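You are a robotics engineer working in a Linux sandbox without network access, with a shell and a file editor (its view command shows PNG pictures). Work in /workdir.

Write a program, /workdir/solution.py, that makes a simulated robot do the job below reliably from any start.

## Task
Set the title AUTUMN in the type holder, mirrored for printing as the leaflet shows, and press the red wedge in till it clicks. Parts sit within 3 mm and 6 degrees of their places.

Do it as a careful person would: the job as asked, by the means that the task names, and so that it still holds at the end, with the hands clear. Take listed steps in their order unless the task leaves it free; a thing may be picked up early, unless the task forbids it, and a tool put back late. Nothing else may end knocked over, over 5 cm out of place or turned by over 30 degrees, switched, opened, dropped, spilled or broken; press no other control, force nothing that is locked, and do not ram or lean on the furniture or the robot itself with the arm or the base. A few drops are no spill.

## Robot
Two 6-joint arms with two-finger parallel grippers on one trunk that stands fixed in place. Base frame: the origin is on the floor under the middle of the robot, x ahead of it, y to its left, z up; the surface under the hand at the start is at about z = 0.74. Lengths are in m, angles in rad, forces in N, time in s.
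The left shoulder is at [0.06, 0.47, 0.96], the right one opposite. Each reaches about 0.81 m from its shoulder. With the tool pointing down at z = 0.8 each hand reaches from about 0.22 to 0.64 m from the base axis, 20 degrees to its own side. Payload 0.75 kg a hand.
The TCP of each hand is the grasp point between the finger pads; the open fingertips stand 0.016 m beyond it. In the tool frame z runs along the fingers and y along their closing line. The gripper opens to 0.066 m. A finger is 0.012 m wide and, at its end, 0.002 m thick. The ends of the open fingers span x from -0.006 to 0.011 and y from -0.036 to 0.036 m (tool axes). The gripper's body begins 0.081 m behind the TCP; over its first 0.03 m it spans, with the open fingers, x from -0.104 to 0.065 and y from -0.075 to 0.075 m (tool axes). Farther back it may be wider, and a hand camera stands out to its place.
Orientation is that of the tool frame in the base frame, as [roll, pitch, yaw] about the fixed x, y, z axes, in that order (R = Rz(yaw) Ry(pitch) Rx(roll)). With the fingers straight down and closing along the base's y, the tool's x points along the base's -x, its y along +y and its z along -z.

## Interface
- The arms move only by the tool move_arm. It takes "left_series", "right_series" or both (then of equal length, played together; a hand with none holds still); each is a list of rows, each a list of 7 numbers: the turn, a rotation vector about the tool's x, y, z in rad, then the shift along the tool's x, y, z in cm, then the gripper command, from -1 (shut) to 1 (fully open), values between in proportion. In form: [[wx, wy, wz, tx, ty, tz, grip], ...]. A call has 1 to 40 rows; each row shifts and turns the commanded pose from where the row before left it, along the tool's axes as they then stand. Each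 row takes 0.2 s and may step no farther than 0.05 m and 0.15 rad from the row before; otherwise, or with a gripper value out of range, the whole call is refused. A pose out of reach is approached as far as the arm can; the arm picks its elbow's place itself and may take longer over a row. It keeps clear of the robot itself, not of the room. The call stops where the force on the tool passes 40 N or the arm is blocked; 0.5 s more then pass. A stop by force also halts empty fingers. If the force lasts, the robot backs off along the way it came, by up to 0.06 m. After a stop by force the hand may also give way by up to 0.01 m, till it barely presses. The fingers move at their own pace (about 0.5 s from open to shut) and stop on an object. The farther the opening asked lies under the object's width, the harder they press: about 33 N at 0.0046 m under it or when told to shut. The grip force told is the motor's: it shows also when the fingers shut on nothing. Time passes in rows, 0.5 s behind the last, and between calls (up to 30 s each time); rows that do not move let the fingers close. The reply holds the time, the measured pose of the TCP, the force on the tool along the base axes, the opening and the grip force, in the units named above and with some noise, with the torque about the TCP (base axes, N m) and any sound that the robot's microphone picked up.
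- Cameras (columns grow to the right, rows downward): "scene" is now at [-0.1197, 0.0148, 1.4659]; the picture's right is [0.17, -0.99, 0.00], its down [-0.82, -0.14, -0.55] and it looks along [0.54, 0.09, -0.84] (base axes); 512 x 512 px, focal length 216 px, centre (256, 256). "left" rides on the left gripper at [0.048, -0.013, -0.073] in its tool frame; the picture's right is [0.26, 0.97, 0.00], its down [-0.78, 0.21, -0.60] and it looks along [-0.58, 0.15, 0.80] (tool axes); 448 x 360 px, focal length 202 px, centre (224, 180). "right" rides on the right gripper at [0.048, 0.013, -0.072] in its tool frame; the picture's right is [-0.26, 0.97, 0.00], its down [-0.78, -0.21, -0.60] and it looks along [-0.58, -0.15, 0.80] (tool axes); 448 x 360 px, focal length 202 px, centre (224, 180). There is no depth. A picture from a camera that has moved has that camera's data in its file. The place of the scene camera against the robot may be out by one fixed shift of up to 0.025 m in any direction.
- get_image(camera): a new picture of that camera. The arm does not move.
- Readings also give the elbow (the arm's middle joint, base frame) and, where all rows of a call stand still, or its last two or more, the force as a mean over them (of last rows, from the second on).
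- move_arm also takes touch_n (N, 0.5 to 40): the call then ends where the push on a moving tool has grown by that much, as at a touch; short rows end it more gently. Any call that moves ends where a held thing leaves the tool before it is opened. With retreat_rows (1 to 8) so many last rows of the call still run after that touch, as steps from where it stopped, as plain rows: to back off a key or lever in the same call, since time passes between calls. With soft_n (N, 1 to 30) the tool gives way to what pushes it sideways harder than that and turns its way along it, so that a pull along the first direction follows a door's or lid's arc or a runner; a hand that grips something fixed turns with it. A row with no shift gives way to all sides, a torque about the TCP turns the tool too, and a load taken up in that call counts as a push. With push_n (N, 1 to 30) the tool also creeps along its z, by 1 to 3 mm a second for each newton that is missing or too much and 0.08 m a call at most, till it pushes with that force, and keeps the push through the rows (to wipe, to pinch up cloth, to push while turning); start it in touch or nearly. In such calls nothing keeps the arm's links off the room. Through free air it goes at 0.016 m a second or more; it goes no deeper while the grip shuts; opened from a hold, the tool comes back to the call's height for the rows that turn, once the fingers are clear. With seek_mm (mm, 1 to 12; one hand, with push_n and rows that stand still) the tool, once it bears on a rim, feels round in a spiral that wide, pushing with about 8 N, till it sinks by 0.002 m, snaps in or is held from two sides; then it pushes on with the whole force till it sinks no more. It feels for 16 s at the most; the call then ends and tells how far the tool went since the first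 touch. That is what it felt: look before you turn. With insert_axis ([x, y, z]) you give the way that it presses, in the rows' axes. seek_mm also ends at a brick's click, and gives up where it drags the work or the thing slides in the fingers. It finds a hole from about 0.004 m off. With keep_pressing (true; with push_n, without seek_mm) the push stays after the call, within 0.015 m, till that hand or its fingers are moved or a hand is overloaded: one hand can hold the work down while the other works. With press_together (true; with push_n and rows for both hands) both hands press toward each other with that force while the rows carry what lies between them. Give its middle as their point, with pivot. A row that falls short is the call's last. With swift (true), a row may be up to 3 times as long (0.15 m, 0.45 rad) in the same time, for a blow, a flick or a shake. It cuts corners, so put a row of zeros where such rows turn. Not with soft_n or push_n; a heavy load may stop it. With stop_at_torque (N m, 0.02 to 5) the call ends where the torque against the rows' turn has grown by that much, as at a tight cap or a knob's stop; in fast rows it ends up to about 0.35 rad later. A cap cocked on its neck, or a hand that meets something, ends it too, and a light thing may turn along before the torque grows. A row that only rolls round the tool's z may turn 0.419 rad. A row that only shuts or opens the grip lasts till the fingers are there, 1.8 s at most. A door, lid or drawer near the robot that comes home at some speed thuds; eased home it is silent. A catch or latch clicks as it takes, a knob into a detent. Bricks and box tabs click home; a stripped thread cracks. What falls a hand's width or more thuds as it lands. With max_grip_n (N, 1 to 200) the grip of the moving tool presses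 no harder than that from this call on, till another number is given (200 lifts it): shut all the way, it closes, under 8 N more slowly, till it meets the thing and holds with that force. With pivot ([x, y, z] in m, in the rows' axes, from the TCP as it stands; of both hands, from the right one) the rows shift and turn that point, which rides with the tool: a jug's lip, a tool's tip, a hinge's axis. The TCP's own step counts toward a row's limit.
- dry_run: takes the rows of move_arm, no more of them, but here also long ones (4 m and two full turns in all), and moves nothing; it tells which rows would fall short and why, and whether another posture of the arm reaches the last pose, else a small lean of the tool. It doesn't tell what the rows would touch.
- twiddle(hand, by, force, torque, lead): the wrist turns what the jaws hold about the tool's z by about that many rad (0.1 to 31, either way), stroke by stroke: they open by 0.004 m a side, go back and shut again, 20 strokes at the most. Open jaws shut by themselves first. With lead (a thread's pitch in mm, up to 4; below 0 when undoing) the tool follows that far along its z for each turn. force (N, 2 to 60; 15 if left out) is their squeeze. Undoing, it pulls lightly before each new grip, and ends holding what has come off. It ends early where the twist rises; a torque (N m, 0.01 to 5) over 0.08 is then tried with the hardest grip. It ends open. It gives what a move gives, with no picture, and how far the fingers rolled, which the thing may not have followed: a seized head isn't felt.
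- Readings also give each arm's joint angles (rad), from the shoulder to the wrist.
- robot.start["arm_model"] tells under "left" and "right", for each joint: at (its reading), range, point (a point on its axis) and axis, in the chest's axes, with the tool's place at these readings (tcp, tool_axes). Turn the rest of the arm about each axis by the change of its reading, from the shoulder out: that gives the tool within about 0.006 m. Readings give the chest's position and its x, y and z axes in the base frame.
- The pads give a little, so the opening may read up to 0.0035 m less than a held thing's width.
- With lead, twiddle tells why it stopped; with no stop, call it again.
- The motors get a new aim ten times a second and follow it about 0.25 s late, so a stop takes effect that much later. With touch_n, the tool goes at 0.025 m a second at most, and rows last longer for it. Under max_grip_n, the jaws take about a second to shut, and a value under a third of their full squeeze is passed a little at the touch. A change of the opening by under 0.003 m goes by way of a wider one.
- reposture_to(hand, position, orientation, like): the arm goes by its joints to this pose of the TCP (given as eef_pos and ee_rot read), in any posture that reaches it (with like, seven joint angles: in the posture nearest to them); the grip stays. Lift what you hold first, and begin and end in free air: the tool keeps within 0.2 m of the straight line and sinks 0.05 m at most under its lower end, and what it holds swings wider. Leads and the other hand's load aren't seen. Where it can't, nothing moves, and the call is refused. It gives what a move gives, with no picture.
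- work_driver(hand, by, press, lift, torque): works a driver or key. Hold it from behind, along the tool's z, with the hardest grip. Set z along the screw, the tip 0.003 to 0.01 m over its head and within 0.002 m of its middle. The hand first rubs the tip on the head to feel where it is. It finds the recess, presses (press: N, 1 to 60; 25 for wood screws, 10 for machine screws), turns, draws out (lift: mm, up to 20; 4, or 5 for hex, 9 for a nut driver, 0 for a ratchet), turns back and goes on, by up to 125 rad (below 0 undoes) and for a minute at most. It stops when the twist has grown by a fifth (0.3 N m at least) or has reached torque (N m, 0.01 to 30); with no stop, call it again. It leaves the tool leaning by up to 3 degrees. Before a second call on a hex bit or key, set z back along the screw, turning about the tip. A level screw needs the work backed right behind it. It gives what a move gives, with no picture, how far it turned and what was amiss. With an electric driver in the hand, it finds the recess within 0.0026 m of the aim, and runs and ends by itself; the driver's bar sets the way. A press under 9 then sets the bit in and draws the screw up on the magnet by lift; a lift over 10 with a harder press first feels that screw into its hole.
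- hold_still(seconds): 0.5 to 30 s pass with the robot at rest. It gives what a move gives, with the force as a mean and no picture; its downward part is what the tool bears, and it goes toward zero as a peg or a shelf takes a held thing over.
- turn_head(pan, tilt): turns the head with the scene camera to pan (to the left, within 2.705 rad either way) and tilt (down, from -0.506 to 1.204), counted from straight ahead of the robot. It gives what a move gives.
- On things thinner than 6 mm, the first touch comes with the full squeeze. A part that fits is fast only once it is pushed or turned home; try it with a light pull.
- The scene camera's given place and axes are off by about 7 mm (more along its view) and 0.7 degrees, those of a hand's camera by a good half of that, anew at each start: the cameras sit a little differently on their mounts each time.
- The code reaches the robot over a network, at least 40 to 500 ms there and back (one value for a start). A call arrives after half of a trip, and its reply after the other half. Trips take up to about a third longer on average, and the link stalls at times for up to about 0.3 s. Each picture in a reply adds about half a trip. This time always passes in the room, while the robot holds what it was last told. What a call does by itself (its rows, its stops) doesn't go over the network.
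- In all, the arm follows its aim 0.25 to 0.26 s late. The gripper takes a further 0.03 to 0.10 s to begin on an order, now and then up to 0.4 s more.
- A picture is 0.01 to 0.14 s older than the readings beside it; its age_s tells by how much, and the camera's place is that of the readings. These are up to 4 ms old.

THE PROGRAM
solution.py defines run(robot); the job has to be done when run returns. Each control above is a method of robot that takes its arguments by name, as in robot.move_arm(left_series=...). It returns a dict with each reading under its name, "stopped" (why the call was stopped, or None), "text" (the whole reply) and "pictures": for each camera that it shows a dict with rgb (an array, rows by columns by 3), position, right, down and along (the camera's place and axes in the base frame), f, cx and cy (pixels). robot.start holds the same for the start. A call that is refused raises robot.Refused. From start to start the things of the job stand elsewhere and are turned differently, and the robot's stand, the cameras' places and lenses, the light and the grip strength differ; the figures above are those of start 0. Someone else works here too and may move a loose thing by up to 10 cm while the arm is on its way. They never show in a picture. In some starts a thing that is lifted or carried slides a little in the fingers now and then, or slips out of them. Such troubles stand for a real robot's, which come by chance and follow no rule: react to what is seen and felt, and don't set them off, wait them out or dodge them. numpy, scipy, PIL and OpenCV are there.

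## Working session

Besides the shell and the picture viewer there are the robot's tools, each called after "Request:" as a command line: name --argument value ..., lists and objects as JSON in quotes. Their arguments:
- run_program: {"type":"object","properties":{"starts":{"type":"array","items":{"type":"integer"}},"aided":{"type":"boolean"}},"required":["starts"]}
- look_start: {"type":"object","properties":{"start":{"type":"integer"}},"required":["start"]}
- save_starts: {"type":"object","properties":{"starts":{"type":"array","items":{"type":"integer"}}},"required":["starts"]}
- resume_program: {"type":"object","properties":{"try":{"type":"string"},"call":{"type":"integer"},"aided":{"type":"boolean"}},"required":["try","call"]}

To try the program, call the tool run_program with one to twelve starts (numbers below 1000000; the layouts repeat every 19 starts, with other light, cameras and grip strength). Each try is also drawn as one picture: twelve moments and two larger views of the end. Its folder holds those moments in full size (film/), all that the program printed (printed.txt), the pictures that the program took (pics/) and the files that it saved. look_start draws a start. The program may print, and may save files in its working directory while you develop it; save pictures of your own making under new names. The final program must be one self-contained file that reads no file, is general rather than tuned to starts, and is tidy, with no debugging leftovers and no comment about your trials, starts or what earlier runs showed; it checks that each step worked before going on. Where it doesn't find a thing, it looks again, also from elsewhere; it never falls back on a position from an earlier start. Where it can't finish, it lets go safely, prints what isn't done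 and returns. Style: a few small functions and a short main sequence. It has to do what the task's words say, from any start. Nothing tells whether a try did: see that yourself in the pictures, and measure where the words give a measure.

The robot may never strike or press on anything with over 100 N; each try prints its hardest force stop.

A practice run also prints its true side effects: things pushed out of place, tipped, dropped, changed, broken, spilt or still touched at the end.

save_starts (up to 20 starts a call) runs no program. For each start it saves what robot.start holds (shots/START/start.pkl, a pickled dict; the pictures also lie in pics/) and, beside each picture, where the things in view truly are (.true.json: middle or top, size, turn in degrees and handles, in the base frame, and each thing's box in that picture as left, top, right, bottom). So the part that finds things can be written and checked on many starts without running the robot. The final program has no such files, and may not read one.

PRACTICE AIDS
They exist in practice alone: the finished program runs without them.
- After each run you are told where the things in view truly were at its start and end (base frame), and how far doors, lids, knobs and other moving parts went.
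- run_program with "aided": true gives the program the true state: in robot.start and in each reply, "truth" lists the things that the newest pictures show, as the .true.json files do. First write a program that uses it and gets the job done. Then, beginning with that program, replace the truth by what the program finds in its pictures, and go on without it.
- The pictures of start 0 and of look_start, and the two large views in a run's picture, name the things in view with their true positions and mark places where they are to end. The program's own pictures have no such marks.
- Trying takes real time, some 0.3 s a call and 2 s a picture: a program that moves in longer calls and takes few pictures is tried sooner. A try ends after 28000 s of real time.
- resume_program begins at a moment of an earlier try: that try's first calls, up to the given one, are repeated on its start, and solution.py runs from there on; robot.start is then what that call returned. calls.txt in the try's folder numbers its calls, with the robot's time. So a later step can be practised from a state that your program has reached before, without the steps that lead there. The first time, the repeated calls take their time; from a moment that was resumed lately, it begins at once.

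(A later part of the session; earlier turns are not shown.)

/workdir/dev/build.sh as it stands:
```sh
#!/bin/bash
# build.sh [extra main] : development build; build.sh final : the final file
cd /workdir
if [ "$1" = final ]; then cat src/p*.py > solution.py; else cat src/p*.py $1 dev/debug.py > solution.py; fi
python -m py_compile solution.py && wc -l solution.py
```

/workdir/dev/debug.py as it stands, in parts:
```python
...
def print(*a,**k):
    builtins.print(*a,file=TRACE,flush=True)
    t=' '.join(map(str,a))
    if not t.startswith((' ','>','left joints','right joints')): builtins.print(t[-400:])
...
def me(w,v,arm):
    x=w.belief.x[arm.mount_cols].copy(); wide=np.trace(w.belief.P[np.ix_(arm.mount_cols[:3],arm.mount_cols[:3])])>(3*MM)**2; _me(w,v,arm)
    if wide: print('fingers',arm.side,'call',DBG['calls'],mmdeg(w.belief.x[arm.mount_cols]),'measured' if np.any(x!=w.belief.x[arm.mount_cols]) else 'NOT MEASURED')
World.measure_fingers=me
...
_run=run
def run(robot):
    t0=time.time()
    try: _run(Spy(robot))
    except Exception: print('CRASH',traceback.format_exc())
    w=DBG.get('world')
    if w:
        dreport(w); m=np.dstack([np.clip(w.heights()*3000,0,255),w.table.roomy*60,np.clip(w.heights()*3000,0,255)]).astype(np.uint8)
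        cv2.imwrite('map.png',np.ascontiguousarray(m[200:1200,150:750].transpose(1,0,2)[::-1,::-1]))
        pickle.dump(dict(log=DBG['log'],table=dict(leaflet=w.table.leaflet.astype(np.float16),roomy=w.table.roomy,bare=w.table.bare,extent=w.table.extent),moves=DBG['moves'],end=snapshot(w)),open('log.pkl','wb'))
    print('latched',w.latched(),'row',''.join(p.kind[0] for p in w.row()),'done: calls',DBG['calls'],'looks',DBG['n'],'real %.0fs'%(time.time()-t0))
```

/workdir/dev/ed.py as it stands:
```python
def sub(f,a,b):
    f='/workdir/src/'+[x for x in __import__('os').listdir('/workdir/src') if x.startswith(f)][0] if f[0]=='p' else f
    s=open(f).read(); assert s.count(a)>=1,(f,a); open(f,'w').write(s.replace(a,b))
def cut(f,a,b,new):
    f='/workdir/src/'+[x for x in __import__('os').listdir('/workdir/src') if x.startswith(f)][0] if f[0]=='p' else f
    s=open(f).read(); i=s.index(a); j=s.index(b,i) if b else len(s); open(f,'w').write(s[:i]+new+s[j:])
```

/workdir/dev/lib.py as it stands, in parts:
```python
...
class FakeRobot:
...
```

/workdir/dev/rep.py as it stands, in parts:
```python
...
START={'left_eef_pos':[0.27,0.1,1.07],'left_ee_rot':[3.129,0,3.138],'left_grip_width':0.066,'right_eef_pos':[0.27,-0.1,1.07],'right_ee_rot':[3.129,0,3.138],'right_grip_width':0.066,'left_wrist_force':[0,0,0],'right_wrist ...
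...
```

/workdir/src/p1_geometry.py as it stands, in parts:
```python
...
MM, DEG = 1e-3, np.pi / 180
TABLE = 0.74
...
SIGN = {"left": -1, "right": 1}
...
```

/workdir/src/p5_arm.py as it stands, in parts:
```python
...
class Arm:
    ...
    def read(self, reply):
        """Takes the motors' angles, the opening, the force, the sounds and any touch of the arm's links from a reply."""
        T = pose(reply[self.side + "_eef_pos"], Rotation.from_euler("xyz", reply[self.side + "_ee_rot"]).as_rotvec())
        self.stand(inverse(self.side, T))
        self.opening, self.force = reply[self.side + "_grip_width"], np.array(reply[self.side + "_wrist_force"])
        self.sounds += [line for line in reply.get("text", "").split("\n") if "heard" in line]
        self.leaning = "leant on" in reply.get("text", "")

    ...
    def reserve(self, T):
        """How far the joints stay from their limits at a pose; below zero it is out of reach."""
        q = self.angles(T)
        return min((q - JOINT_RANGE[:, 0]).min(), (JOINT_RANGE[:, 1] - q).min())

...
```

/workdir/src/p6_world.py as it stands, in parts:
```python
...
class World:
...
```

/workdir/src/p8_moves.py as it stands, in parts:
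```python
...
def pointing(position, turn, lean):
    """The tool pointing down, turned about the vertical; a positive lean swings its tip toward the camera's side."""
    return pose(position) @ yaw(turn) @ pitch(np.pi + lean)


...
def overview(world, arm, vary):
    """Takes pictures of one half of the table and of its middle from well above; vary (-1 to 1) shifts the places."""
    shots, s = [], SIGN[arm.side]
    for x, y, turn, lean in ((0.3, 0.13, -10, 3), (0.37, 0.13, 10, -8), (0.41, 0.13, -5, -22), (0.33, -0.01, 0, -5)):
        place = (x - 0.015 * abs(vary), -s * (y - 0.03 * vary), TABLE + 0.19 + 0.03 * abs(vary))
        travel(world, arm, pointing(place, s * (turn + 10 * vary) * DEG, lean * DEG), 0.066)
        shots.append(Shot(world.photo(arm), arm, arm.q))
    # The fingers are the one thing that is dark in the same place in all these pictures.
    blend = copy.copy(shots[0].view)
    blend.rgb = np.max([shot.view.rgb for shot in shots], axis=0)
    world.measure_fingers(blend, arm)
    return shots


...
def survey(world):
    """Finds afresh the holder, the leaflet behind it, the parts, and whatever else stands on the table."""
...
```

View /workdir/pics/a.png

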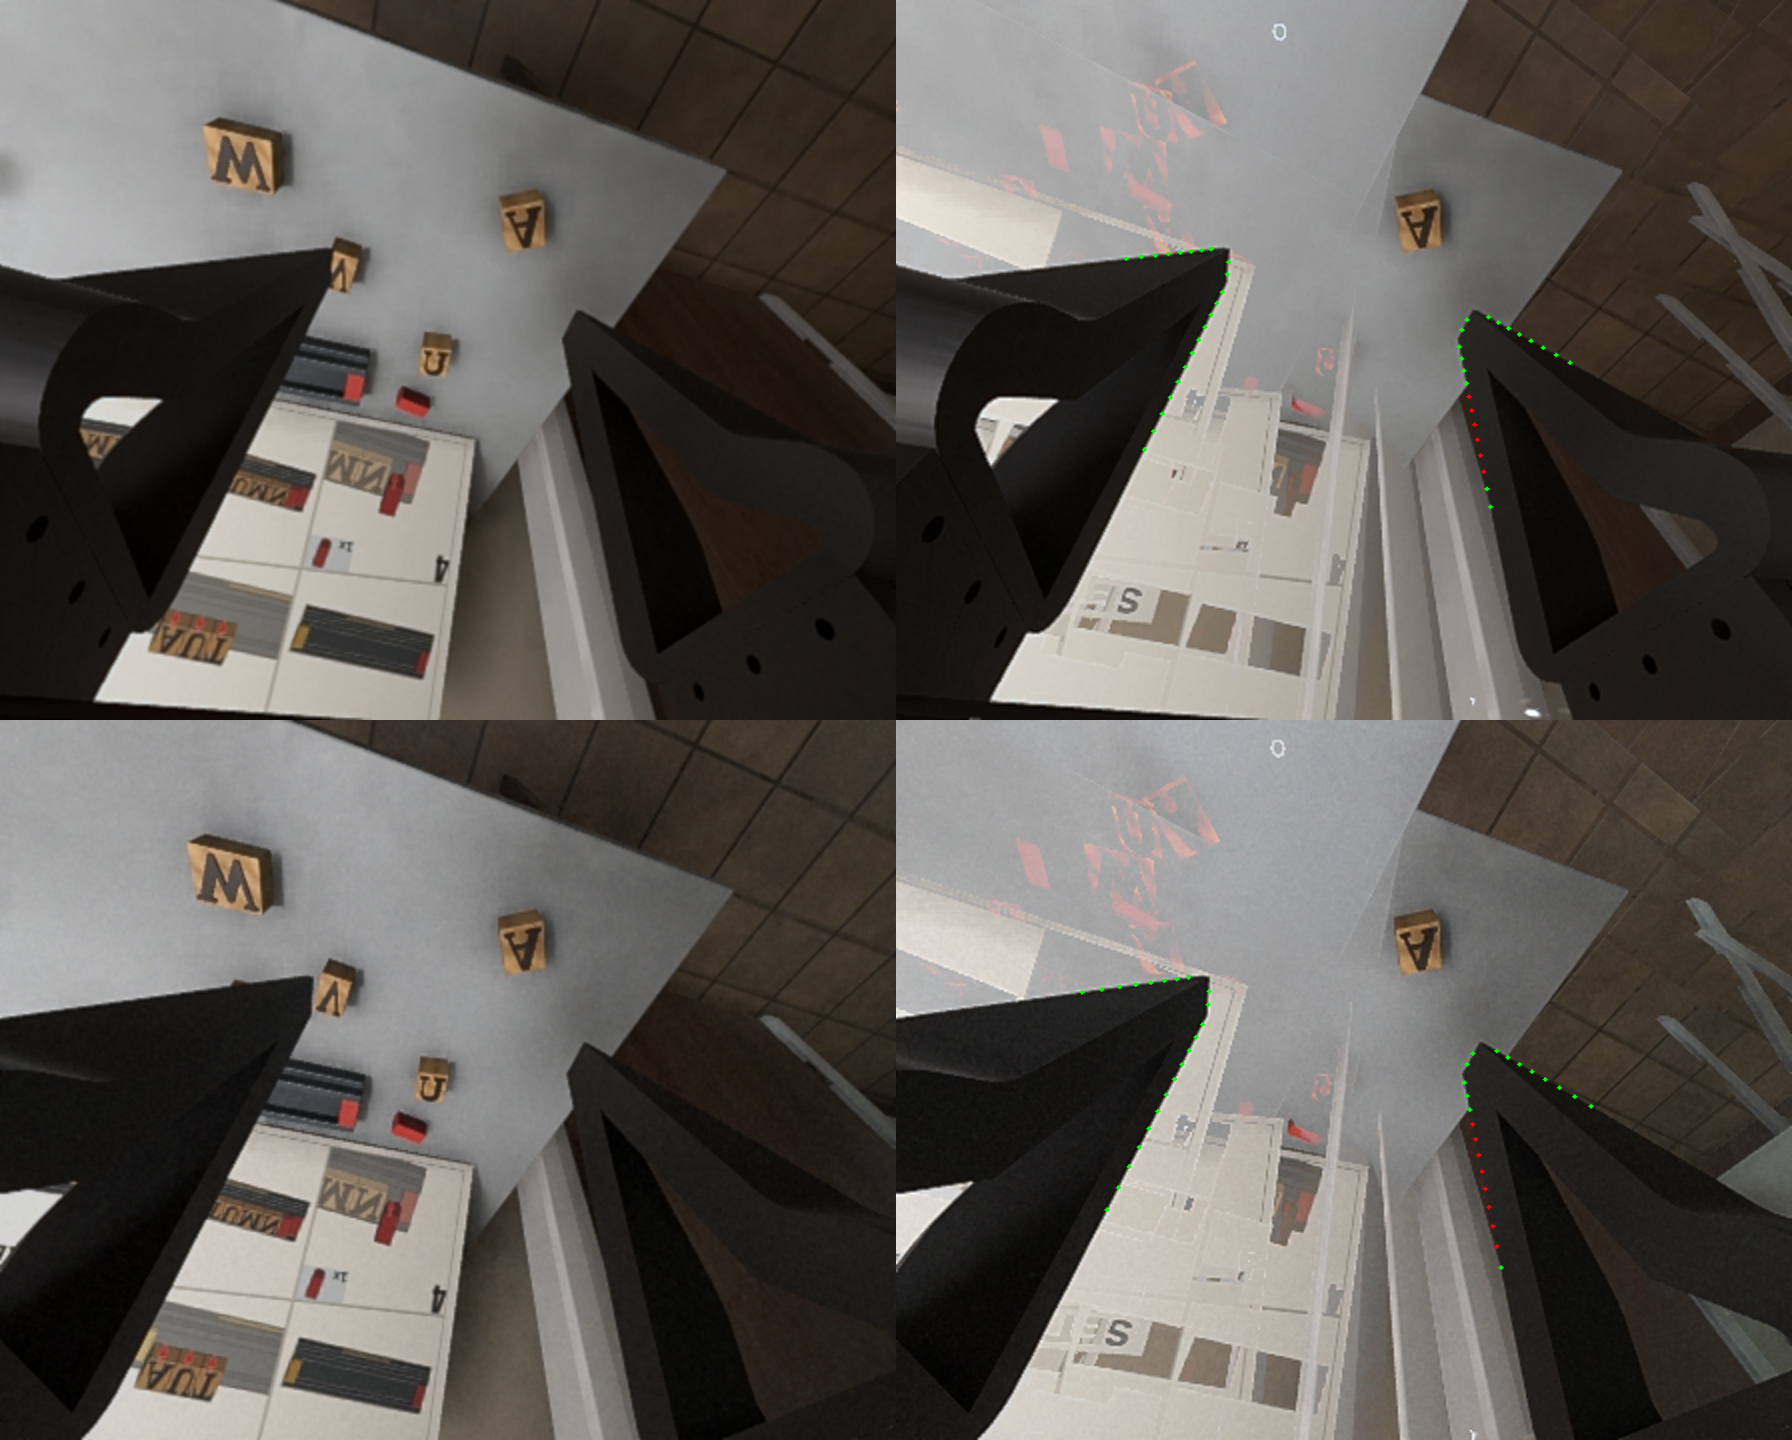

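```bash
cd /workdir; python - <<'EOF'
exec(open('dev/ed.py').read())
sub('p8','(0.33, -0.01, 0, -5)','(0.33, -0.02, 28, -5)')
s=open('dev/debug.py').read()
s=s.replace("np.any(x!=w.belief.x[arm.mount_cols])","np.abs(x-w.belief.x[arm.mount_cols]).max()>1e-7")
open('dev/debug.py','w').write(s)
open('dev/m_survey.py','w').write('''

def run(robot):
    w=World(robot); survey(w)
    print('parts',''.join(sorted(p.kind[0] for p in w.parts)))
''')
EOF
python - <<'EOF'
exec(open('/workdir/dev/rep.py').read())
w=World(FakeRobot(START))
for arm in w.arms:
  s=SIGN[arm.side]
  for vary in (0,1,-1):
    out=[]
    for x, y, turn, lean in ((0.3, 0.13, -10, 3), (0.37, 0.13, 10, -8), (0.41, 0.13, -5, -22), (0.33, -0.02, 28, -5)):
        place = (x - 0.015 * abs(vary), -s * (y - 0.03 * vary), TABLE + 0.19 + 0.03 * abs(vary))
        out.append(round(arm.reserve(pointing(place, s * (turn + 10 * vary) * DEG, lean * DEG)),2))
    print(arm.side,vary,out)
EOF
dev/build.sh dev/m_survey.py
```

```text
left 0 [np.float64(0.86), np.float64(0.84), np.float64(0.73), np.float64(0.46)]
left 1 [np.float64(0.73), np.float64(0.85), np.float64(0.78), np.float64(0.18)]
left -1 [np.float64(0.82), np.float64(0.9), np.float64(0.84), np.float64(0.61)]
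right 0 [np.float64(0.86), np.float64(0.84), np.float64(0.73), np.float64(0.46)]
right 1 [np.float64(0.73), np.float64(0.85), np.float64(0.78), np.float64(0.18)]
right -1 [np.float64(0.82), np.float64(0.9), np.float64(0.84), np.float64(0.61)]
1695 solution.py
```

Request:
run_program --starts '[1022,2010,2003,655802,2017,2008,8,14,2025,2013,5,1]' --aided true

```text
start 1022: the program ran to its end; ended at 38 s after 18 calls; force stops 0; side effects: none; picture: runs/033_start1022/film.png
truly, at the start (base frame, m): type holder middle [0.54, -0.119, 0.753], turned -89.0 degrees; letter-a type block middle [0.364, 0.052, 0.752], turned -61.0 degrees; letter-u type block middle [0.487, -0.318, 0.752], turned -120.0 degrees; letter-t type block middle [0.427, -0.28, 0.752], turned 60.0 degrees; letter-u type block middle [0.491, 0.03, 0.752], turned 99.0 degrees; letter-m type block middle [0.363, -0.334, 0.752], turned -143.0 degrees; letter-n type block middle [0.463, -0.108, 0.752], turned 0.0 degrees; locking wedge middle [0.553, 0.026, 0.75], turned -15.0 degrees; letter-v type block middle [0.431, -0.055, 0.752], turned -95.0 degrees; letter-w type block middle [0.376, -0.117, 0.752], turned -86.0 degrees; stove pillar middle [0.396, -0.431, 0.773], turned -90.0 degrees; stove pillar middle [0.396, -0.477, 0.773], turned -90.0 degrees; stove pillar middle [0.396, -0.523, 0.773], turned -90.0 degrees; pillar rack middle [0.396, -0.5, 0.746], turned -90.0 degrees; type leaflet middle [0.693, -0.107, 0.873], turned -91.0 degrees; tealight middle [0.536, -0.475, 0.747], turned -90.0 degrees
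truly, at the end (base frame, m): type holder middle [0.54, -0.119, 0.753], turned -89.0 degrees; letter-a type block middle [0.364, 0.052, 0.752], turned -61.0 degrees; letter-u type block middle [0.487, -0.318, 0.752], turned -120.0 degrees; letter-t type block middle [0.427, -0.28, 0.752], turned 60.0 degrees; letter-u type block middle [0.491, 0.03, 0.752], turned 99.0 degrees; letter-m type block middle [0.363, -0.334, 0.752], turned -143.0 degrees; letter-n type block middle [0.463, -0.108, 0.752], turned 0.0 degrees; locking wedge middle [0.553, 0.026, 0.75], turned -15.0 degrees; letter-v type block middle [0.431, -0.055, 0.752], turned -95.0 degrees; letter-w type block middle [0.376, -0.117, 0.752], turned -86.0 degrees; door lever middle [0.656, 0.361, 1.021], turned to -0.0 degrees (shut 0.0, open 40.0); type leaflet middle [0.693, -0.107, 0.873], turned -91.0 degrees
truly, parts that move: door lever turns from 0 (shut) to 40 (open) degrees: -0 at the start, -0 to -0 on the way, -0 at the end
fingers left call 9 [-1.5 2.4 -9.2 -0.0 0.1 -0.1] measured
fingers right call 18 [-0.6 -0.8 4.3 -0.0 -0.1 0.2] measured
parts AMNTUUVWw
latched False row  done: calls 18 looks 8 real 71s

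start 2010: the program ran to its end; ended at 37 s after 18 calls; force stops 0; side effects: none; picture: runs/033_start2010/film.png
truly, at the start (base frame, m): type holder middle [0.54, -0.118, 0.753], turned -89.0 degrees; letter-a type block middle [0.364, 0.052, 0.752], turned -61.0 degrees; letter-u type block middle [0.487, -0.317, 0.752], turned -120.0 degrees; letter-t type block middle [0.428, -0.28, 0.752], turned 60.0 degrees; letter-u type block middle [0.491, 0.03, 0.752], turned 99.0 degrees; letter-m type block middle [0.363, -0.334, 0.752], turned -143.0 degrees; letter-n type block middle [0.463, -0.108, 0.752], turned 0.0 degrees; locking wedge middle [0.553, 0.026, 0.75], turned -15.0 degrees; letter-w type block middle [0.376, -0.117, 0.752], turned -86.0 degrees; stove pillar middle [0.396, -0.431, 0.773], turned -90.0 degrees; letter-v type block middle [0.431, -0.055, 0.752], turned -95.0 degrees; stove pillar middle [0.396, -0.477, 0.773], turned -90.0 degrees; stove pillar middle [0.396, -0.523, 0.773], turned -90.0 degrees; pillar rack middle [0.396, -0.5, 0.746], turned -90.0 degrees; seal handle middle [0.396, -0.569, 0.777], turned -90.0 degrees; tealight middle [0.536, -0.475, 0.747], turned -90.0 degrees
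truly, at the end (base frame, m): type holder middle [0.54, -0.118, 0.753], turned -89.0 degrees; letter-a type block middle [0.364, 0.052, 0.752], turned -61.0 degrees; letter-t type block middle [0.428, -0.28, 0.752], turned 60.0 degrees; letter-u type block middle [0.491, 0.03, 0.752], turned 99.0 degrees; letter-m type block middle [0.363, -0.334, 0.752], turned -143.0 degrees; letter-n type block middle [0.463, -0.108, 0.752], turned 0.0 degrees; locking wedge middle [0.553, 0.026, 0.75], turned -15.0 degrees; letter-v type block middle [0.431, -0.055, 0.752], turned -95.0 degrees; letter-w type block middle [0.376, -0.117, 0.752], turned -86.0 degrees; door lever middle [0.656, 0.362, 1.021], turned to -0.0 degrees (shut 0.0, open 40.0); type leaflet middle [0.693, -0.107, 0.873], turned -91.0 degrees
truly, parts that move: door lever turns from 0 (shut) to 40 (open) degrees: -0 at the start, -0 to -0 on the way, -0 at the end
fingers left call 9 [0.0 -2.0 0.7 -0.0 0.1 -0.0] measured
fingers right call 18 [-3.2 -4.9 -2.7 0.1 -0.1 0.1] measured
parts AMNTUUVWw
latched False row  done: calls 18 looks 8 real 71s

start 2003: the program ran to its end; ended at 40 s after 18 calls; force stops 0; side effects: none; picture: runs/033_start2003/film.png
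truly, at the start (base frame, m): type holder middle [0.479, -0.117, 0.753], turned -99.0 degrees; letter-a type block middle [0.294, 0.111, 0.752], turned -6.0 degrees; letter-u type block middle [0.33, -0.254, 0.752], turned -68.0 degrees; letter-t type block middle [0.392, 0.037, 0.752], turned 29.0 degrees; letter-u type block middle [0.462, 0.084, 0.752], turned 126.0 degrees; letter-m type block middle [0.436, -0.313, 0.752], turned 16.0 degrees; letter-n type block middle [0.343, 0.03, 0.752], turned 1.0 degrees; locking wedge middle [0.42, 0.117, 0.75], turned -174.0 degrees; letter-w type block middle [0.326, -0.117, 0.752], turned -86.0 degrees; letter-v type block middle [0.381, -0.055, 0.752], turned -95.0 degrees; stove pillar middle [0.346, -0.431, 0.773], turned -90.0 degrees; type leaflet middle [0.645, -0.095, 0.873], turned -90.0 degrees; stove pillar middle [0.346, -0.477, 0.773], turned -90.0 degrees
truly, at the end (base frame, m): type holder middle [0.479, -0.117, 0.753], turned -99.0 degrees; letter-a type block middle [0.294, 0.111, 0.752], turned -6.0 degrees; letter-u type block middle [0.33, -0.254, 0.752], turned -68.0 degrees; letter-t type block middle [0.392, 0.037, 0.752], turned 29.0 degrees; letter-u type block middle [0.462, 0.084, 0.752], turned 126.0 degrees; letter-m type block middle [0.436, -0.313, 0.752], turned 16.0 degrees; letter-n type block middle [0.343, 0.03, 0.752], turned 1.0 degrees; locking wedge middle [0.42, 0.117, 0.75], turned -174.0 degrees; letter-v type block middle [0.381, -0.055, 0.752], turned -95.0 degrees; letter-w type block middle [0.326, -0.117, 0.752], turned -86.0 degrees; door lever middle [0.606, 0.361, 1.021], turned to -0.0 degrees (shut 0.0, open 40.0); type leaflet middle [0.645, -0.095, 0.873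], turned -90.0 degrees; door middle [0.606, 0.65, 0.999], turned to 0.0 degrees (shut 0.0, open 100.0)
truly, parts that move: door turns from 0 (shut) to 100 (open) degrees: 0 at the start, 0 to 0 on the way, 0 at the end; door lever turns from 0 (shut) to 40 (open) degrees: -0 at the start, -0 to -0 on the way, -0 at the end
fingers left call 9 [1.4 1.4 5.9 -0.0 0.0 0.3] measured
fingers right call 18 [0.0 1.7 -0.5 -0.0 -0.1 0.2] measured
parts AMNTUUVWw
latched False row  done: calls 18 looks 8 real 71s

start 655802: the program ran to its end; ended at 38 s after 18 calls; force stops 0; side effects: none; picture: runs/033_start655802/film.png
truly, at the start (base frame, m): type holder middle [0.539, -0.045, 0.753], turned -94.0 degrees; letter-a type block middle [0.452, 0.051, 0.752], turned -21.0 degrees; letter-u type block middle [0.447, -0.057, 0.752], turned -85.0 degrees; letter-t type block middle [0.553, -0.239, 0.752], turned 165.0 degrees; letter-u type block middle [0.513, 0.151, 0.752], turned -163.0 degrees; letter-m type block middle [0.377, -0.125, 0.752], turned -133.0 degrees; letter-n type block middle [0.36, 0.065, 0.752], turned 128.0 degrees; locking wedge middle [0.489, -0.18, 0.75], turned -127.0 degrees; letter-w type block middle [0.376, -0.067, 0.752], turned -86.0 degrees; letter-v type block middle [0.431, -0.005, 0.752], turned -95.0 degrees; door lever middle [0.656, 0.411, 1.021], turned to -0.0 degrees (shut 0.0, open 40.0); stove pillar middle [0.396, -0.381, 0.773], turned -90.0 degrees; stove pillar middle [0.396, -0.427, 0.773], turned -90.0 degrees; pillar rack middle [0.396, -0.45, 0.746], turned -90.0 degrees; stove pillar middle [0.396, -0.473, 0.773], turned -90.0 degrees; type leaflet middle [0.695, -0.079, 0.873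], turned -91.0 degrees
truly, at the end (base frame, m): type holder middle [0.539, -0.045, 0.753], turned -94.0 degrees; letter-a type block middle [0.452, 0.051, 0.752], turned -21.0 degrees; letter-u type block middle [0.447, -0.057, 0.752], turned -85.0 degrees; letter-t type block middle [0.553, -0.239, 0.752], turned 165.0 degrees; letter-u type block middle [0.513, 0.151, 0.752], turned -163.0 degrees; letter-m type block middle [0.377, -0.125, 0.752], turned -133.0 degrees; letter-n type block middle [0.36, 0.065, 0.752], turned 128.0 degrees; locking wedge middle [0.489, -0.18, 0.75], turned -127.0 degrees; letter-w type block middle [0.376, -0.067, 0.752], turned -86.0 degrees; letter-v type block middle [0.431, -0.005, 0.752], turned -95.0 degrees; type leaflet middle [0.695, -0.079, 0.873], turned -91.0 degrees; door lever middle [0.656, 0.411, 1.021], turned to -0.0 degrees (shut 0.0, open 40.0); stove pillar middle [0.396, -0.381, 0.773], turned -90.0 degrees
truly, parts that move: door lever turns from 0 (shut) to 40 (open) degrees: -0 at the start, -0 to -0 on the way, -0 at the end
fingers left call 9 [-0.8 1.2 -5.2 -0.1 0.0 0.3] measured
fingers right call 18 [2.3 0.5 -3.7 -0.1 0.0 0.0] measured
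parts AMNTUUVWw
latched False row  done: calls 18 looks 8 real 78s

start 2017: the program ran to its end; ended at 42 s after 18 calls; force stops 0; side effects: none; picture: runs/033_start2017/film.png
truly, at the start (base frame, m): type holder middle [0.481, -0.049, 0.753], turned -86.0 degrees; letter-a type block middle [0.381, -0.097, 0.752], turned -151.0 degrees; letter-u type block middle [0.5, -0.186, 0.752], turned 62.0 degrees; letter-t type block middle [0.387, -0.197, 0.752], turned 38.0 degrees; letter-u type block middle [0.372, 0.047, 0.752], turned 77.0 degrees; letter-m type block middle [0.302, -0.183, 0.752], turned 33.0 degrees; letter-n type block middle [0.341, 0.11, 0.752], turned -32.0 degrees; locking wedge middle [0.41, 0.17, 0.75], turned 99.0 degrees; stove pillar middle [0.346, -0.381, 0.773], turned -90.0 degrees; letter-w type block middle [0.326, -0.067, 0.752], turned -86.0 degrees; stove pillar middle [0.346, -0.427, 0.773], turned -90.0 degrees; letter-v type block middle [0.381, -0.005, 0.752], turned -95.0 degrees; stove pillar middle [0.346, -0.473, 0.773], turned -90.0 degrees; pillar rack middle [0.346, -0.45, 0.746], turned -90.0 degrees; tealight middle [0.486, -0.425, 0.747], turned -90.0 degrees; type leaflet middle [0.644, -0.055, 0.873], turned -88.0 degrees
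truly, at the end (base frame, m): type holder middle [0.481, -0.049, 0.753], turned -86.0 degrees; letter-a type block middle [0.381, -0.097, 0.752], turned -151.0 degrees; letter-u type block middle [0.5, -0.186, 0.752], turned 62.0 degrees; letter-t type block middle [0.387, -0.197, 0.752], turned 38.0 degrees; letter-u type block middle [0.372, 0.047, 0.752], turned 77.0 degrees; letter-m type block middle [0.302, -0.183, 0.752], turned 33.0 degrees; letter-n type block middle [0.341, 0.11, 0.752], turned -32.0 degrees; locking wedge middle [0.41, 0.17, 0.75], turned 99.0 degrees; letter-v type block middle [0.381, -0.005, 0.752], turned -95.0 degrees; letter-w type block middle [0.326, -0.067, 0.752], turned -86.0 degrees; type leaflet middle [0.644, -0.055, 0.873], turned -88.0 degrees; door lever middle [0.606, 0.412, 1.021], turned to -0.0 degrees (shut 0.0, open 40.0)
truly, parts that move: door lever turns from 0 (shut) to 40 (open) degrees: -0 at the start, -0 to -0 on the way, -0 at the end
fingers left call 9 [-0.1 2.0 -1.7 -0.2 -0.1 0.1] measured
fingers right call 18 [4.4 1.5 0.1 0.0 -0.1 0.1] measured
parts AMNTUUVWw
latched False row  done: calls 18 looks 8 real 77s

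start 2008: the program ran to its end; ended at 40 s after 18 calls; force stops 0; side effects: none; picture: runs/033_start2008/film.png
truly, at the start (base frame, m): type holder middle [0.475, -0.003, 0.753], turned 72.0 degrees; letter-a type block middle [0.325, 0.179, 0.752], turned 103.0 degrees; letter-u type block middle [0.449, -0.168, 0.752], turned 151.0 degrees; letter-t type block middle [0.364, 0.126, 0.752], turned 51.0 degrees; letter-u type block middle [0.315, 0.072, 0.752], turned 121.0 degrees; letter-m type block middle [0.45, -0.257, 0.752], turned 23.0 degrees; letter-n type block middle [0.43, 0.139, 0.752], turned 165.0 degrees; locking wedge middle [0.363, -0.167, 0.75], turned 161.0 degrees; letter-w type block middle [0.326, -0.067, 0.752], turned -86.0 degrees; letter-v type block middle [0.381, -0.005, 0.752], turned -95.0 degrees; stove pillar middle [0.346, -0.381, 0.773], turned -90.0 degrees; type leaflet middle [0.645, -0.045, 0.873], turned -90.0 degrees; stove pillar middle [0.346, -0.427, 0.773], turned -90.0 degrees; tealight middle [0.486, -0.425, 0.747], turned -90.0 degrees; pillar rack middle [0.346, -0.45, 0.746], turned -90.0 degrees; stove pillar middle [0.346, -0.473, 0.773], turned -90.0 degrees
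truly, at the end (base frame, m): type holder middle [0.475, -0.003, 0.753], turned 72.0 degrees; letter-a type block middle [0.325, 0.179, 0.752], turned 103.0 degrees; letter-u type block middle [0.449, -0.168, 0.752], turned 151.0 degrees; letter-t type block middle [0.364, 0.126, 0.752], turned 51.0 degrees; letter-u type block middle [0.315, 0.072, 0.752], turned 121.0 degrees; letter-m type block middle [0.45, -0.257, 0.752], turned 23.0 degrees; letter-n type block middle [0.43, 0.139, 0.752], turned 165.0 degrees; locking wedge middle [0.363, -0.167, 0.75], turned 161.0 degrees; letter-v type block middle [0.381, -0.005, 0.752], turned -95.0 degrees; letter-w type block middle [0.326, -0.067, 0.752], turned -86.0 degrees; type leaflet middle [0.645, -0.045, 0.873], turned -90.0 degrees; door lever middle [0.606, 0.411, 1.021], turned to -0.0 degrees (shut 0.0, open 40.0); stove pillar middle [0.346, -0.381, 0.773], turned -90.0 degrees
truly, parts that move: door lever turns from 0 (shut) to 40 (open) degrees: -0 at the start, -0 to -0 on the way, -0 at the end
fingers left call 9 [3.9 4.8 -5.7 -0.2 0.3 0.1] measured
fingers right call 18 [1.7 -0.1 -5.4 -0.1 0.0 0.3] measured
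parts AMNTUUVWw
latched False row  done: calls 18 looks 8 real 80s

start 8: the program ran to its end; ended at 46 s after 18 calls; force stops 0; side effects: none; picture: runs/033_start8/film.png
truly, at the start (base frame, m): type holder middle [0.479, -0.117, 0.753], turned -99.0 degrees; letter-a type block middle [0.294, 0.111, 0.752], turned -6.0 degrees; letter-u type block middle [0.33, -0.254, 0.752], turned -68.0 degrees; letter-t type block middle [0.392, 0.037, 0.752], turned 29.0 degrees; letter-u type block middle [0.462, 0.084, 0.752], turned 126.0 degrees; letter-m type block middle [0.436, -0.313, 0.752], turned 16.0 degrees; letter-n type block middle [0.343, 0.03, 0.752], turned 1.0 degrees; locking wedge middle [0.42, 0.117, 0.75], turned -174.0 degrees; letter-v type block middle [0.381, -0.055, 0.752], turned -95.0 degrees; letter-w type block middle [0.326, -0.117, 0.752], turned -86.0 degrees; stove pillar middle [0.346, -0.431, 0.773], turned -90.0 degrees; stove pillar middle [0.346, -0.477, 0.773], turned -90.0 degrees; stove pillar middle [0.346, -0.523, 0.773], turned -90.0 degrees; tealight middle [0.486, -0.475, 0.747], turned -90.0 degrees; pillar rack middle [0.346, -0.5, 0.746], turned -90.0 degrees; type leaflet middle [0.645, -0.095, 0.873], turned -90.0 degrees
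truly, at the end (base frame, m): type holder middle [0.479, -0.117, 0.753], turned -99.0 degrees; letter-a type block middle [0.294, 0.111, 0.752], turned -6.0 degrees; letter-u type block middle [0.33, -0.254, 0.752], turned -68.0 degrees; letter-t type block middle [0.392, 0.037, 0.752], turned 29.0 degrees; letter-u type block middle [0.462, 0.084, 0.752], turned 126.0 degrees; letter-m type block middle [0.436, -0.313, 0.752], turned 16.0 degrees; letter-n type block middle [0.343, 0.03, 0.752], turned 1.0 degrees; locking wedge middle [0.42, 0.117, 0.75], turned -174.0 degrees; letter-v type block middle [0.381, -0.055, 0.752], turned -95.0 degrees; letter-w type block middle [0.326, -0.117, 0.752], turned -86.0 degrees; type leaflet middle [0.645, -0.095, 0.873], turned -90.0 degrees; door lever middle [0.606, 0.361, 1.021], turned to -0.0 degrees (shut 0.0, open 40.0); door middle [0.606, 0.65, 0.999], turned to 0.0 degrees (shut 0.0, open 100.0)
truly, parts that move: door lever turns from 0 (shut) to 40 (open) degrees: -0 at the start, -0 to -0 on the way, -0 at the end; door turns from 0 (shut) to 100 (open) degrees: 0 at the start, 0 to 0 on the way, 0 at the end
fingers left call 9 [1.0 1.5 -5.3 -0.1 0.1 -0.1] measured
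fingers right call 18 [-2.3 0.8 0.7 -0.0 -0.4 0.3] measured
parts AMNTUUVWw
latched False row  done: calls 18 looks 8 real 78s

start 14: the program ran to its end; ended at 38 s after 18 calls; force stops 0; side effects: none; picture: runs/033_start14/film.png
truly, at the start (base frame, m): type holder middle [0.518, 0.031, 0.753], turned 75.0 degrees; letter-a type block middle [0.408, 0.177, 0.752], turned 81.0 degrees; letter-u type block middle [0.505, -0.166, 0.752], turned 156.0 degrees; letter-t type block middle [0.348, -0.089, 0.752], turned 6.0 degrees; letter-u type block middle [0.398, -0.093, 0.752], turned -95.0 degrees; letter-m type block middle [0.405, -0.178, 0.752], turned -157.0 degrees; letter-n type block middle [0.352, 0.143, 0.752], turned 113.0 degrees; locking wedge middle [0.452, -0.193, 0.75], turned -9.0 degrees; stove pillar middle [0.396, -0.331, 0.773], turned -90.0 degrees; letter-w type block middle [0.376, -0.017, 0.752], turned -86.0 degrees; stove pillar middle [0.396, -0.377, 0.773], turned -90.0 degrees; letter-v type block middle [0.431, 0.045, 0.752], turned -95.0 degrees; stove pillar middle [0.396, -0.423, 0.773], turned -90.0 degrees; pillar rack middle [0.396, -0.4, 0.746], turned -90.0 degrees; tealight middle [0.536, -0.375, 0.747], turned -90.0 degrees; seal handle middle [0.396, -0.469, 0.777], turned -90.0 degrees
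truly, at the end (base frame, m): type holder middle [0.518, 0.031, 0.753], turned 75.0 degrees; letter-a type block middle [0.408, 0.177, 0.752], turned 81.0 degrees; letter-u type block middle [0.505, -0.166, 0.752], turned 156.0 degrees; letter-t type block middle [0.348, -0.089, 0.752], turned 6.0 degrees; letter-u type block middle [0.398, -0.093, 0.752], turned -95.0 degrees; letter-m type block middle [0.405, -0.178, 0.752], turned -157.0 degrees; letter-n type block middle [0.352, 0.143, 0.752], turned 113.0 degrees; locking wedge middle [0.452, -0.193, 0.75], turned -9.0 degrees; letter-w type block middle [0.376, -0.017, 0.752], turned -86.0 degrees; letter-v type block middle [0.431, 0.045, 0.752], turned -95.0 degrees; type leaflet middle [0.693, -0.012, 0.873], turned -90.0 degrees; stove pillar middle [0.396, -0.331, 0.773], turned -90.0 degrees; door lever middle [0.656, 0.462, 1.021], turned to -0.0 degrees (shut 0.0, open 40.0); stove pillar middle [0.396, -0.377, 0.773], turned -90.0 degrees
truly, parts that move: door lever turns from 0 (shut) to 40 (open) degrees: -0 at the start, -0 to -0 on the way, -0 at the end
fingers left call 9 [0.4 -1.8 2.4 0.0 0.1 -0.1] measured
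fingers right call 18 [4.7 2.0 -0.7 -0.1 0.1 0.3] measured
parts AMNTUUVWw
latched False row  done: calls 18 looks 8 real 79s

start 2025: the program ran to its end; ended at 42 s after 18 calls; force stops 0; side effects: none; picture: runs/033_start2025/film.png
truly, at the start (base frame, m): type holder middle [0.519, 0.04, 0.753], turned -81.0 degrees; letter-a type block middle [0.407, 0.096, 0.752], turned -2.0 degrees; letter-u type block middle [0.419, -0.094, 0.752], turned 70.0 degrees; letter-t type block middle [0.375, -0.154, 0.752], turned -62.0 degrees; letter-u type block middle [0.506, -0.099, 0.752], turned -162.0 degrees; letter-m type block middle [0.368, -0.218, 0.752], turned -142.0 degrees; letter-n type block middle [0.429, 0.146, 0.752], turned 32.0 degrees; locking wedge middle [0.354, -0.105, 0.75], turned 95.0 degrees; letter-w type block middle [0.376, -0.017, 0.752], turned -86.0 degrees; letter-v type block middle [0.431, 0.045, 0.752], turned -95.0 degrees; stove pillar middle [0.396, -0.331, 0.773], turned -90.0 degrees; stove pillar middle [0.396, -0.377, 0.773], turned -90.0 degrees; pillar rack middle [0.396, -0.4, 0.746], turned -90.0 degrees; stove pillar middle [0.396, -0.423, 0.773], turned -90.0 degrees; type leaflet middle [0.691, 0.024, 0.873], turned -92.0 degrees; tealight middle [0.536, -0.375, 0.747], turned -90.0 degrees
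truly, at the end (base frame, m): type holder middle [0.519, 0.04, 0.753], turned -81.0 degrees; letter-a type block middle [0.407, 0.096, 0.752], turned -2.0 degrees; letter-u type block middle [0.419, -0.094, 0.752], turned 70.0 degrees; letter-t type block middle [0.375, -0.154, 0.752], turned -62.0 degrees; letter-u type block middle [0.506, -0.099, 0.752], turned -162.0 degrees; letter-m type block middle [0.368, -0.218, 0.752], turned -142.0 degrees; letter-n type block middle [0.429, 0.146, 0.752], turned 32.0 degrees; locking wedge middle [0.354, -0.105, 0.75], turned 95.0 degrees; letter-w type block middle [0.376, -0.017, 0.752], turned -86.0 degrees; letter-v type block middle [0.431, 0.045, 0.752], turned -95.0 degrees; type leaflet middle [0.691, 0.024, 0.873], turned -92.0 degrees; door lever middle [0.656, 0.461, 1.021], turned to -0.0 degrees (shut 0.0, open 40.0)
truly, parts that move: door lever turns from 0 (shut) to 40 (open) degrees: -0 at the start, -0 to -0 on the way, -0 at the end
fingers left call 9 [-6.3 -2.8 -4.2 -0.0 -0.4 -0.1] measured
fingers right call 18 [-1.9 -0.3 3.1 -0.1 -0.1 0.3] measured
parts AMNTUUVWw
latched False row  done: calls 18 looks 8 real 89s

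start 2013: the program ran to its end; ended at 40 s after 18 calls; force stops 0; side effects: none; picture: runs/033_start2013/film.png
truly, at the start (base frame, m): type holder middle [0.491, -0.002, 0.753], turned -89.0 degrees; letter-a type block middle [0.404, 0.05, 0.752], turned 38.0 degrees; letter-u type block middle [0.381, -0.09, 0.752], turned -141.0 degrees; letter-t type block middle [0.453, -0.237, 0.752], turned 122.0 degrees; letter-u type block middle [0.298, -0.205, 0.752], turned 173.0 degrees; letter-m type block middle [0.381, -0.281, 0.752], turned -113.0 degrees; letter-n type block middle [0.33, 0.12, 0.752], turned -85.0 degrees; locking wedge middle [0.313, 0.054, 0.75], turned -152.0 degrees; letter-w type block middle [0.326, -0.067, 0.752], turned -86.0 degrees; letter-v type block middle [0.381, -0.005, 0.752], turned -95.0 degrees; stove pillar middle [0.346, -0.381, 0.773], turned -90.0 degrees; door lever middle [0.606, 0.411, 1.021], turned to -0.0 degrees (shut 0.0, open 40.0); stove pillar middle [0.346, -0.427, 0.773], turned -90.0 degrees; type leaflet middle [0.644, -0.038, 0.873], turned -92.0 degrees; stove pillar middle [0.346, -0.473, 0.773], turned -90.0 degrees; pillar rack middle [0.346, -0.45, 0.746], turned -90.0 degrees
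truly, at the end (base frame, m): type holder middle [0.491, -0.002, 0.753], turned -89.0 degrees; letter-a type block middle [0.404, 0.05, 0.752], turned 38.0 degrees; letter-u type block middle [0.381, -0.09, 0.752], turned -141.0 degrees; letter-t type block middle [0.453, -0.237, 0.752], turned 122.0 degrees; letter-u type block middle [0.298, -0.205, 0.752], turned 173.0 degrees; letter-m type block middle [0.381, -0.281, 0.752], turned -113.0 degrees; letter-n type block middle [0.33, 0.12, 0.752], turned -85.0 degrees; locking wedge middle [0.313, 0.054, 0.75], turned -152.0 degrees; letter-v type block middle [0.381, -0.005, 0.752], turned -95.0 degrees; letter-w type block middle [0.326, -0.067, 0.752], turned -86.0 degrees; type leaflet middle [0.644, -0.038, 0.873], turned -92.0 degrees; door lever middle [0.606, 0.411, 1.021], turned to -0.0 degrees (shut 0.0, open 40.0)
truly, parts that move: door lever turns from 0 (shut) to 40 (open) degrees: -0 at the start, -0 to -0 on the way, -0 at the end
fingers left call 9 [-0.9 0.0 -1.1 0.0 0.1 -0.0] measured
fingers right call 18 [0.6 0.4 5.8 -0.1 0.0 0.4] measured
parts AMNTUUVWw
latched False row  done: calls 18 looks 8 real 77s

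start 5: the program ran to its end; ended at 41 s after 18 calls; force stops 0; side effects: none; picture: runs/033_start5/film.png
truly, at the start (base frame, m): type holder middle [0.523, 0.05, 0.753], turned -91.0 degrees; letter-a type block middle [0.428, 0.189, 0.752], turned -151.0 degrees; letter-u type block middle [0.489, -0.244, 0.752], turned -170.0 degrees; letter-t type block middle [0.493, -0.092, 0.752], turned 85.0 degrees; letter-u type block middle [0.378, 0.127, 0.752], turned 122.0 degrees; letter-m type block middle [0.461, -0.145, 0.752], turned 72.0 degrees; letter-n type block middle [0.359, 0.05, 0.752], turned 85.0 degrees; locking wedge middle [0.547, -0.09, 0.75], turned -103.0 degrees; stove pillar middle [0.396, -0.331, 0.773], turned -90.0 degrees; stove pillar middle [0.396, -0.377, 0.773], turned -90.0 degrees; letter-w type block middle [0.376, -0.017, 0.752], turned -86.0 degrees; letter-v type block middle [0.431, 0.045, 0.752], turned -95.0 degrees; stove pillar middle [0.396, -0.423, 0.773], turned -90.0 degrees; pillar rack middle [0.396, -0.4, 0.746], turned -90.0 degrees; tealight middle [0.536, -0.375, 0.747], turned -90.0 degrees; seal handle middle [0.396, -0.469, 0.777], turned -90.0 degrees
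truly, at the end (base frame, m): type holder middle [0.523, 0.05, 0.753], turned -91.0 degrees; letter-a type block middle [0.428, 0.189, 0.752], turned -151.0 degrees; letter-u type block middle [0.489, -0.244, 0.752], turned -170.0 degrees; letter-t type block middle [0.493, -0.092, 0.752], turned 85.0 degrees; letter-u type block middle [0.378, 0.127, 0.752], turned 122.0 degrees; letter-m type block middle [0.461, -0.145, 0.752], turned 72.0 degrees; letter-n type block middle [0.359, 0.05, 0.752], turned 85.0 degrees; locking wedge middle [0.547, -0.09, 0.75], turned -103.0 degrees; letter-w type block middle [0.376, -0.017, 0.752], turned -86.0 degrees; letter-v type block middle [0.431, 0.045, 0.752], turned -95.0 degrees; type leaflet middle [0.695, 0.005, 0.873], turned -90.0 degrees; stove pillar middle [0.396, -0.331, 0.773], turned -90.0 degrees; door lever middle [0.656, 0.461, 1.021], turned to -0.0 degrees (shut 0.0, open 40.0); stove pillar middle [0.396, -0.377, 0.773], turned -90.0 degrees
truly, parts that move: door lever turns from 0 (shut) to 40 (open) degrees: -0 at the start, -0 to -0 on the way, -0 at the end
fingers left call 9 [-0.4 -1.4 -2.4 0.1 -0.1 0.2] measured
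fingers right call 18 [-3.6 3.4 1.6 -0.2 -0.2 0.1] measured
parts AMNTUUVWw
latched False row  done: calls 18 looks 8 real 83s

start 1: the program ran to its end; ended at 37 s after 18 calls; force stops 0; side effects: none; picture: runs/033_start1/film.png
truly, at the start (base frame, m): type holder middle [0.408, -0.037, 0.753], turned 89.0 degrees; letter-a type block middle [0.303, 0.131, 0.752], turned 41.0 degrees; letter-u type block middle [0.435, -0.222, 0.752], turned -142.0 degrees; letter-t type block middle [0.381, -0.194, 0.752], turned -102.0 degrees; letter-u type block middle [0.384, -0.268, 0.752], turned 23.0 degrees; letter-m type block middle [0.285, -0.203, 0.752], turned -161.0 degrees; letter-n type block middle [0.427, 0.131, 0.752], turned -122.0 degrees; locking wedge middle [0.333, 0.061, 0.75], turned -98.0 degrees; letter-v type block middle [0.331, -0.005, 0.752], turned -95.0 degrees; letter-w type block middle [0.276, -0.067, 0.752], turned -86.0 degrees; stove pillar middle [0.296, -0.381, 0.773], turned -90.0 degrees; stove pillar middle [0.296, -0.427, 0.773], turned -90.0 degrees; tealight middle [0.436, -0.425, 0.747], turned -90.0 degrees; type leaflet middle [0.597, -0.126, 0.873], turned -89.0 degrees; stove pillar middle [0.296, -0.473, 0.773], turned -90.0 degrees; pillar rack middle [0.296, -0.45, 0.746], turned -90.0 degrees
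truly, at the end (base frame, m): type holder middle [0.408, -0.037, 0.753], turned 89.0 degrees; letter-a type block middle [0.303, 0.131, 0.752], turned 41.0 degrees; letter-u type block middle [0.435, -0.222, 0.752], turned -142.0 degrees; letter-t type block middle [0.381, -0.194, 0.752], turned -102.0 degrees; letter-u type block middle [0.384, -0.268, 0.752], turned 23.0 degrees; letter-m type block middle [0.285, -0.203, 0.752], turned -161.0 degrees; letter-n type block middle [0.427, 0.131, 0.752], turned -122.0 degrees; locking wedge middle [0.333, 0.061, 0.75], turned -98.0 degrees; letter-v type block middle [0.331, -0.005, 0.752], turned -95.0 degrees; letter-w type block middle [0.276, -0.067, 0.752], turned -86.0 degrees; door lever middle [0.556, 0.411, 1.021], turned to -0.0 degrees (shut 0.0, open 40.0); type leaflet middle [0.597, -0.126, 0.873], turned -89.0 degrees; stove pillar middle [0.296, -0.381, 0.773], turned -90.0 degrees; door middle [0.556, 0.7, 0.999], turned to 0.0 degrees (shut 0.0, open 100.0)
truly, parts that move: door turns from 0 (shut) to 100 (open) degrees: 0 at the start, 0 to 0 on the way, 0 at the end; door lever turns from 0 (shut) to 40 (open) degrees: -0 at the start, -0 to -0 on the way, -0 at the end
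fingers left call 9 [-1.7 1.3 -0.0 0.0 -0.1 0.0] measured
fingers right call 18 [-0.0 -1.0 -4.2 -0.0 -0.1 0.1] measured
parts AMNTUUVWw
latched False row  done: calls 18 looks 8 real 75s
```

```bash
cd /workdir; python dev/t63.py 032; for r in 032_start655802 032_start1022 030_start380001; do echo == $r; grep -v "follow ask" runs/$r/trace.txt | grep -B7 -A4 "heard: pop" | cut -c1-190; done
```

```text
blocks
 attempt 0 30 ok 28
 attempt 1 2 ok 0
 attempt 2 2 ok 0
 attempt 3 2 ok 2
 stuck y(outward+): [np.float64(-2.0), np.float64(-1.8), np.float64(-1.5), np.float64(-1.1), np.float64(-1.0), np.float64(-0.2)]
 stuck F: [-3, 10, 10, 12, 15, 16]
 ok y: [-0.6 -0.5 -0.3  0.3  0.6]
[('start18998', 'U', 0, np.float64(-1.8), 23.3, 12.5), ('start18998', 'U', 1, np.float64(-1.0), 22.7, 10.4), ('start18998', 'U', 2, np.float64(-2.0), 22.9, 9.8), ('start2003', 'N', 0, np.float64(-0.2), 22.0, -3.0), ('start2003', 'N', 1, np.float64(-1.5), 23.0, 16.2), ('start2003', 'N', 2, np.float64(-1.1), 23.0, 15.1)]
wedge
 attempt 0 5 ok 4
 attempt 1 1 ok 0
 attempt 2 1 ok 0
 attempt 3 1 ok 1
 stuck y(outward+): [np.float64(-1.5), np.float64(-1.2), np.float64(0.4)]
 stuck F: [10, 11, 12]
 ok y: [-0.7 -0.7 -0.6  0.2  0.4]
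[('start1022', 'w', 0, np.float64(0.4), 22.8, 9.9), ('start1022', 'w', 1, np.float64(-1.2), 23.1, 11.2), ('start1022', 'w', 2, np.float64(-1.5), 23.3, 12.4)]
== 032_start655802
    settle 3  from [0.9 1.6 15.5 0.4 -1.1 0.2] to [0.3 0.2 -1.0 -0.0 -1.0 0.1] F [-10.8   5.6   1.4]
  look 80 call 376 l 0.4s W+0.97/39 N+0.96/59 V+0.98/62 M+0.96/82 U+1.00/43 wedge+0.90/28 holder+0.80/91 jump [-0.0 -0.3 -0.0 -0.0 -0.1 -0.0] | held in holder [-77.0 0.5 26.3 -0.0 -0.6 0.2] 
    settle 2  from [0.0 0.5 1.0 -0.0 -0.6 0.2] to [-0.1 0.1 -0.4 0.2 -0.6 0.0] F [-2.7  1.5  1.1]
    settle 3  from [-0.1 0.1 5.6 0.2 -0.6 0.0] to [-1.0 0.0 0.2 -0.6 -0.6 0.5] F [-6.2  3.4  5.6]
  look 81 call 382 l 0.2s W+0.93/24 N+0.96/62 V+0.93/62 M+0.96/74 U+1.00/32 wedge+0.96/28 holder+0.98/78 jump [-0.0 -0.0 -0.1 -0.1 0.0 0.0] | held in holder [-78.1 -0.2 19.6 -0.6 -0.5 0.4] i
!! call 383 ['heard: snap']
    settle 5 FAIL from [-1.9 -0.2 2.6 -0.6 -0.5 0.4] to [-0.4 -0.3 -1.5 -0.3 -0.3 -0.1] F [-6.1  3.8 -0.2]
!! call 388 ['heard: pop']
> check_row call 390 
> look_at call 390   
  look 82 call 393 r 0.6s W+0.97/73 V+1.00/62 A+0.69/58 M+0.95/36 U+0.98/61 U+1.00/50 T+1.00/52 holder+0.85/87 jump [-0.2 0.5 -0.3 -0.1 0.1 0.0]
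> look_at call 393   
== 032_start1022
  look 84 call 382 r 0.2s V-1.00/5 M+0.90/82 N+0.85/73 wedge+1.00/24 U+0.84/53 holder+0.91/44 jump [0.1 -0.2 0.2 -0.0 0.0 0.0] | held in holder [-79.0 -1.5 23.3 -0.3 1.2 -0.9] in hand [0.6 -
    settle 2  from [-2.1 -2.2 -3.5 -0.3 1.4 -1.4] to [0.4 -0.4 -0.2 0.8 0.1 0.3] F [ 0.1 -1.1 -1.6]
  look 85 call 386 r 0.3s V-0.88/10 M+0.92/78 T-0.76/9 N+0.83/79 wedge+1.00/24 U+0.90/56 holder+0.96/54 jump [-0.2 0.2 0.2 -0.0 0.0 -0.0] | held in holder [-77.3 1.0 26.9 0.8 0.2 0.2] in han
    settle 6 FAIL from [0.5 0.2 1.6 0.8 0.2 0.2] to [0.7 0.1 -1.6 0.3 -0.1 0.0] F [-5.4 -3.1  1.1]
    settle 2  from [-0.1 0.9 4.4 0.3 -0.1 0.0] to [1.2 0.4 0.3 0.1 -0.6 0.1] F [-9.1 -5.2  2.6]
  look 86 call 395 r 0.3s V+0.83/21 M+0.94/79 T-1.00/4 N+0.81/76 wedge+1.00/24 U+0.94/55 holder+0.93/56 jump [0.1 0.1 0.1 -0.0 0.0 0.0] | held in holder [-76.0 0.4 19.6 0.1 -0.7 0.1] in hand
!! call 398 ['heard: snap']
!! call 399 ['heard: pop']
    settle 5 FAIL from [0.2 0.4 2.6 0.1 -0.7 0.1] to [0.8 0.2 -0.6 -0.1 0.2 0.0] F [-6.3 -3.8  1.9]
> check_row call 403 
> look_at call 403   
  look 87 call 405 r 0.6s W+0.99/71 V+1.00/62 M+0.97/71 T+1.00/51 A+0.67/65 U+0.90/64 U+0.97/56 holder+0.86/102 jump [-0.9 0.7 -0.1 0.1 -0.2 -0.1]
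== 030_start380001
  look 52 call 217 r 0.5s N+0.92/74 W+0.95/49 M+0.97/49 wedge+0.91/26 holder+0.89/53 jump [-0.1 0.1 0.0 0.0 0.0 0.0] | held in holder [-76.1 0.5 40.4 0.1 0.1 0.1] in hand [-1.1 -0.0 1.4 -0.1
    settle 4  from [0.9 0.5 13.1 0.1 0.1 0.1] to [1.0 0.3 0.2 0.6 0.1 0.4] F [-6.5 -5.1  1.4]
  look 53 call 222 r 0.6s N+0.78/75 W+0.94/27 M+0.89/45 wedge+0.90/27 holder+0.96/54 jump [-0.0 0.1 -0.1 0.0 0.1 -0.0] | held in holder [-76.0 0.3 27.6 0.7 0.1 0.3] in hand [-1.1 -0.0 1.4 -0
    settle 4  from [1.0 0.3 2.3 0.7 0.1 0.3] to [-0.0 -0.2 0.1 0.8 0.5 -0.0] F [-2.4 -1.9  1.6]
    settle 3  from [-0.0 -0.2 6.1 0.8 0.5 -0.0] to [-0.6 0.8 -0.7 1.5 0.6 -0.0] F [1.8 1.4 3.5]
  look 54 call 230 r 0.5s N+0.92/79 W-1.00/17 M+0.95/34 wedge+0.86/19 holder+0.94/45 jump [-0.1 0.1 0.2 0.1 0.1 0.0] | held in holder [-77.6 0.7 18.4 1.6 0.4 -0.0] in hand [-1.1 -0.0 1.4 -0.
!! call 232 ['heard: snap']
!! call 234 ['heard: pop']
    settle 5 FAIL from [-1.4 0.7 1.4 1.6 0.4 -0.0] to [-0.8 1.2 -1.0 0.6 1.0 0.4] F [ 7.2  7.2 -5.2]
> check_row call 238 
> look_at call 238   
  look 55 call 240 r 0.8s V+1.00/62 N+0.95/69 W+1.00/62 M+0.93/80 T+1.00/52 U+1.00/20 U+0.97/60 wedge+1.00/15 holder+0.88/116 jump [-0.1 0.4 0.1 0.1 0.1 -0.0]
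```

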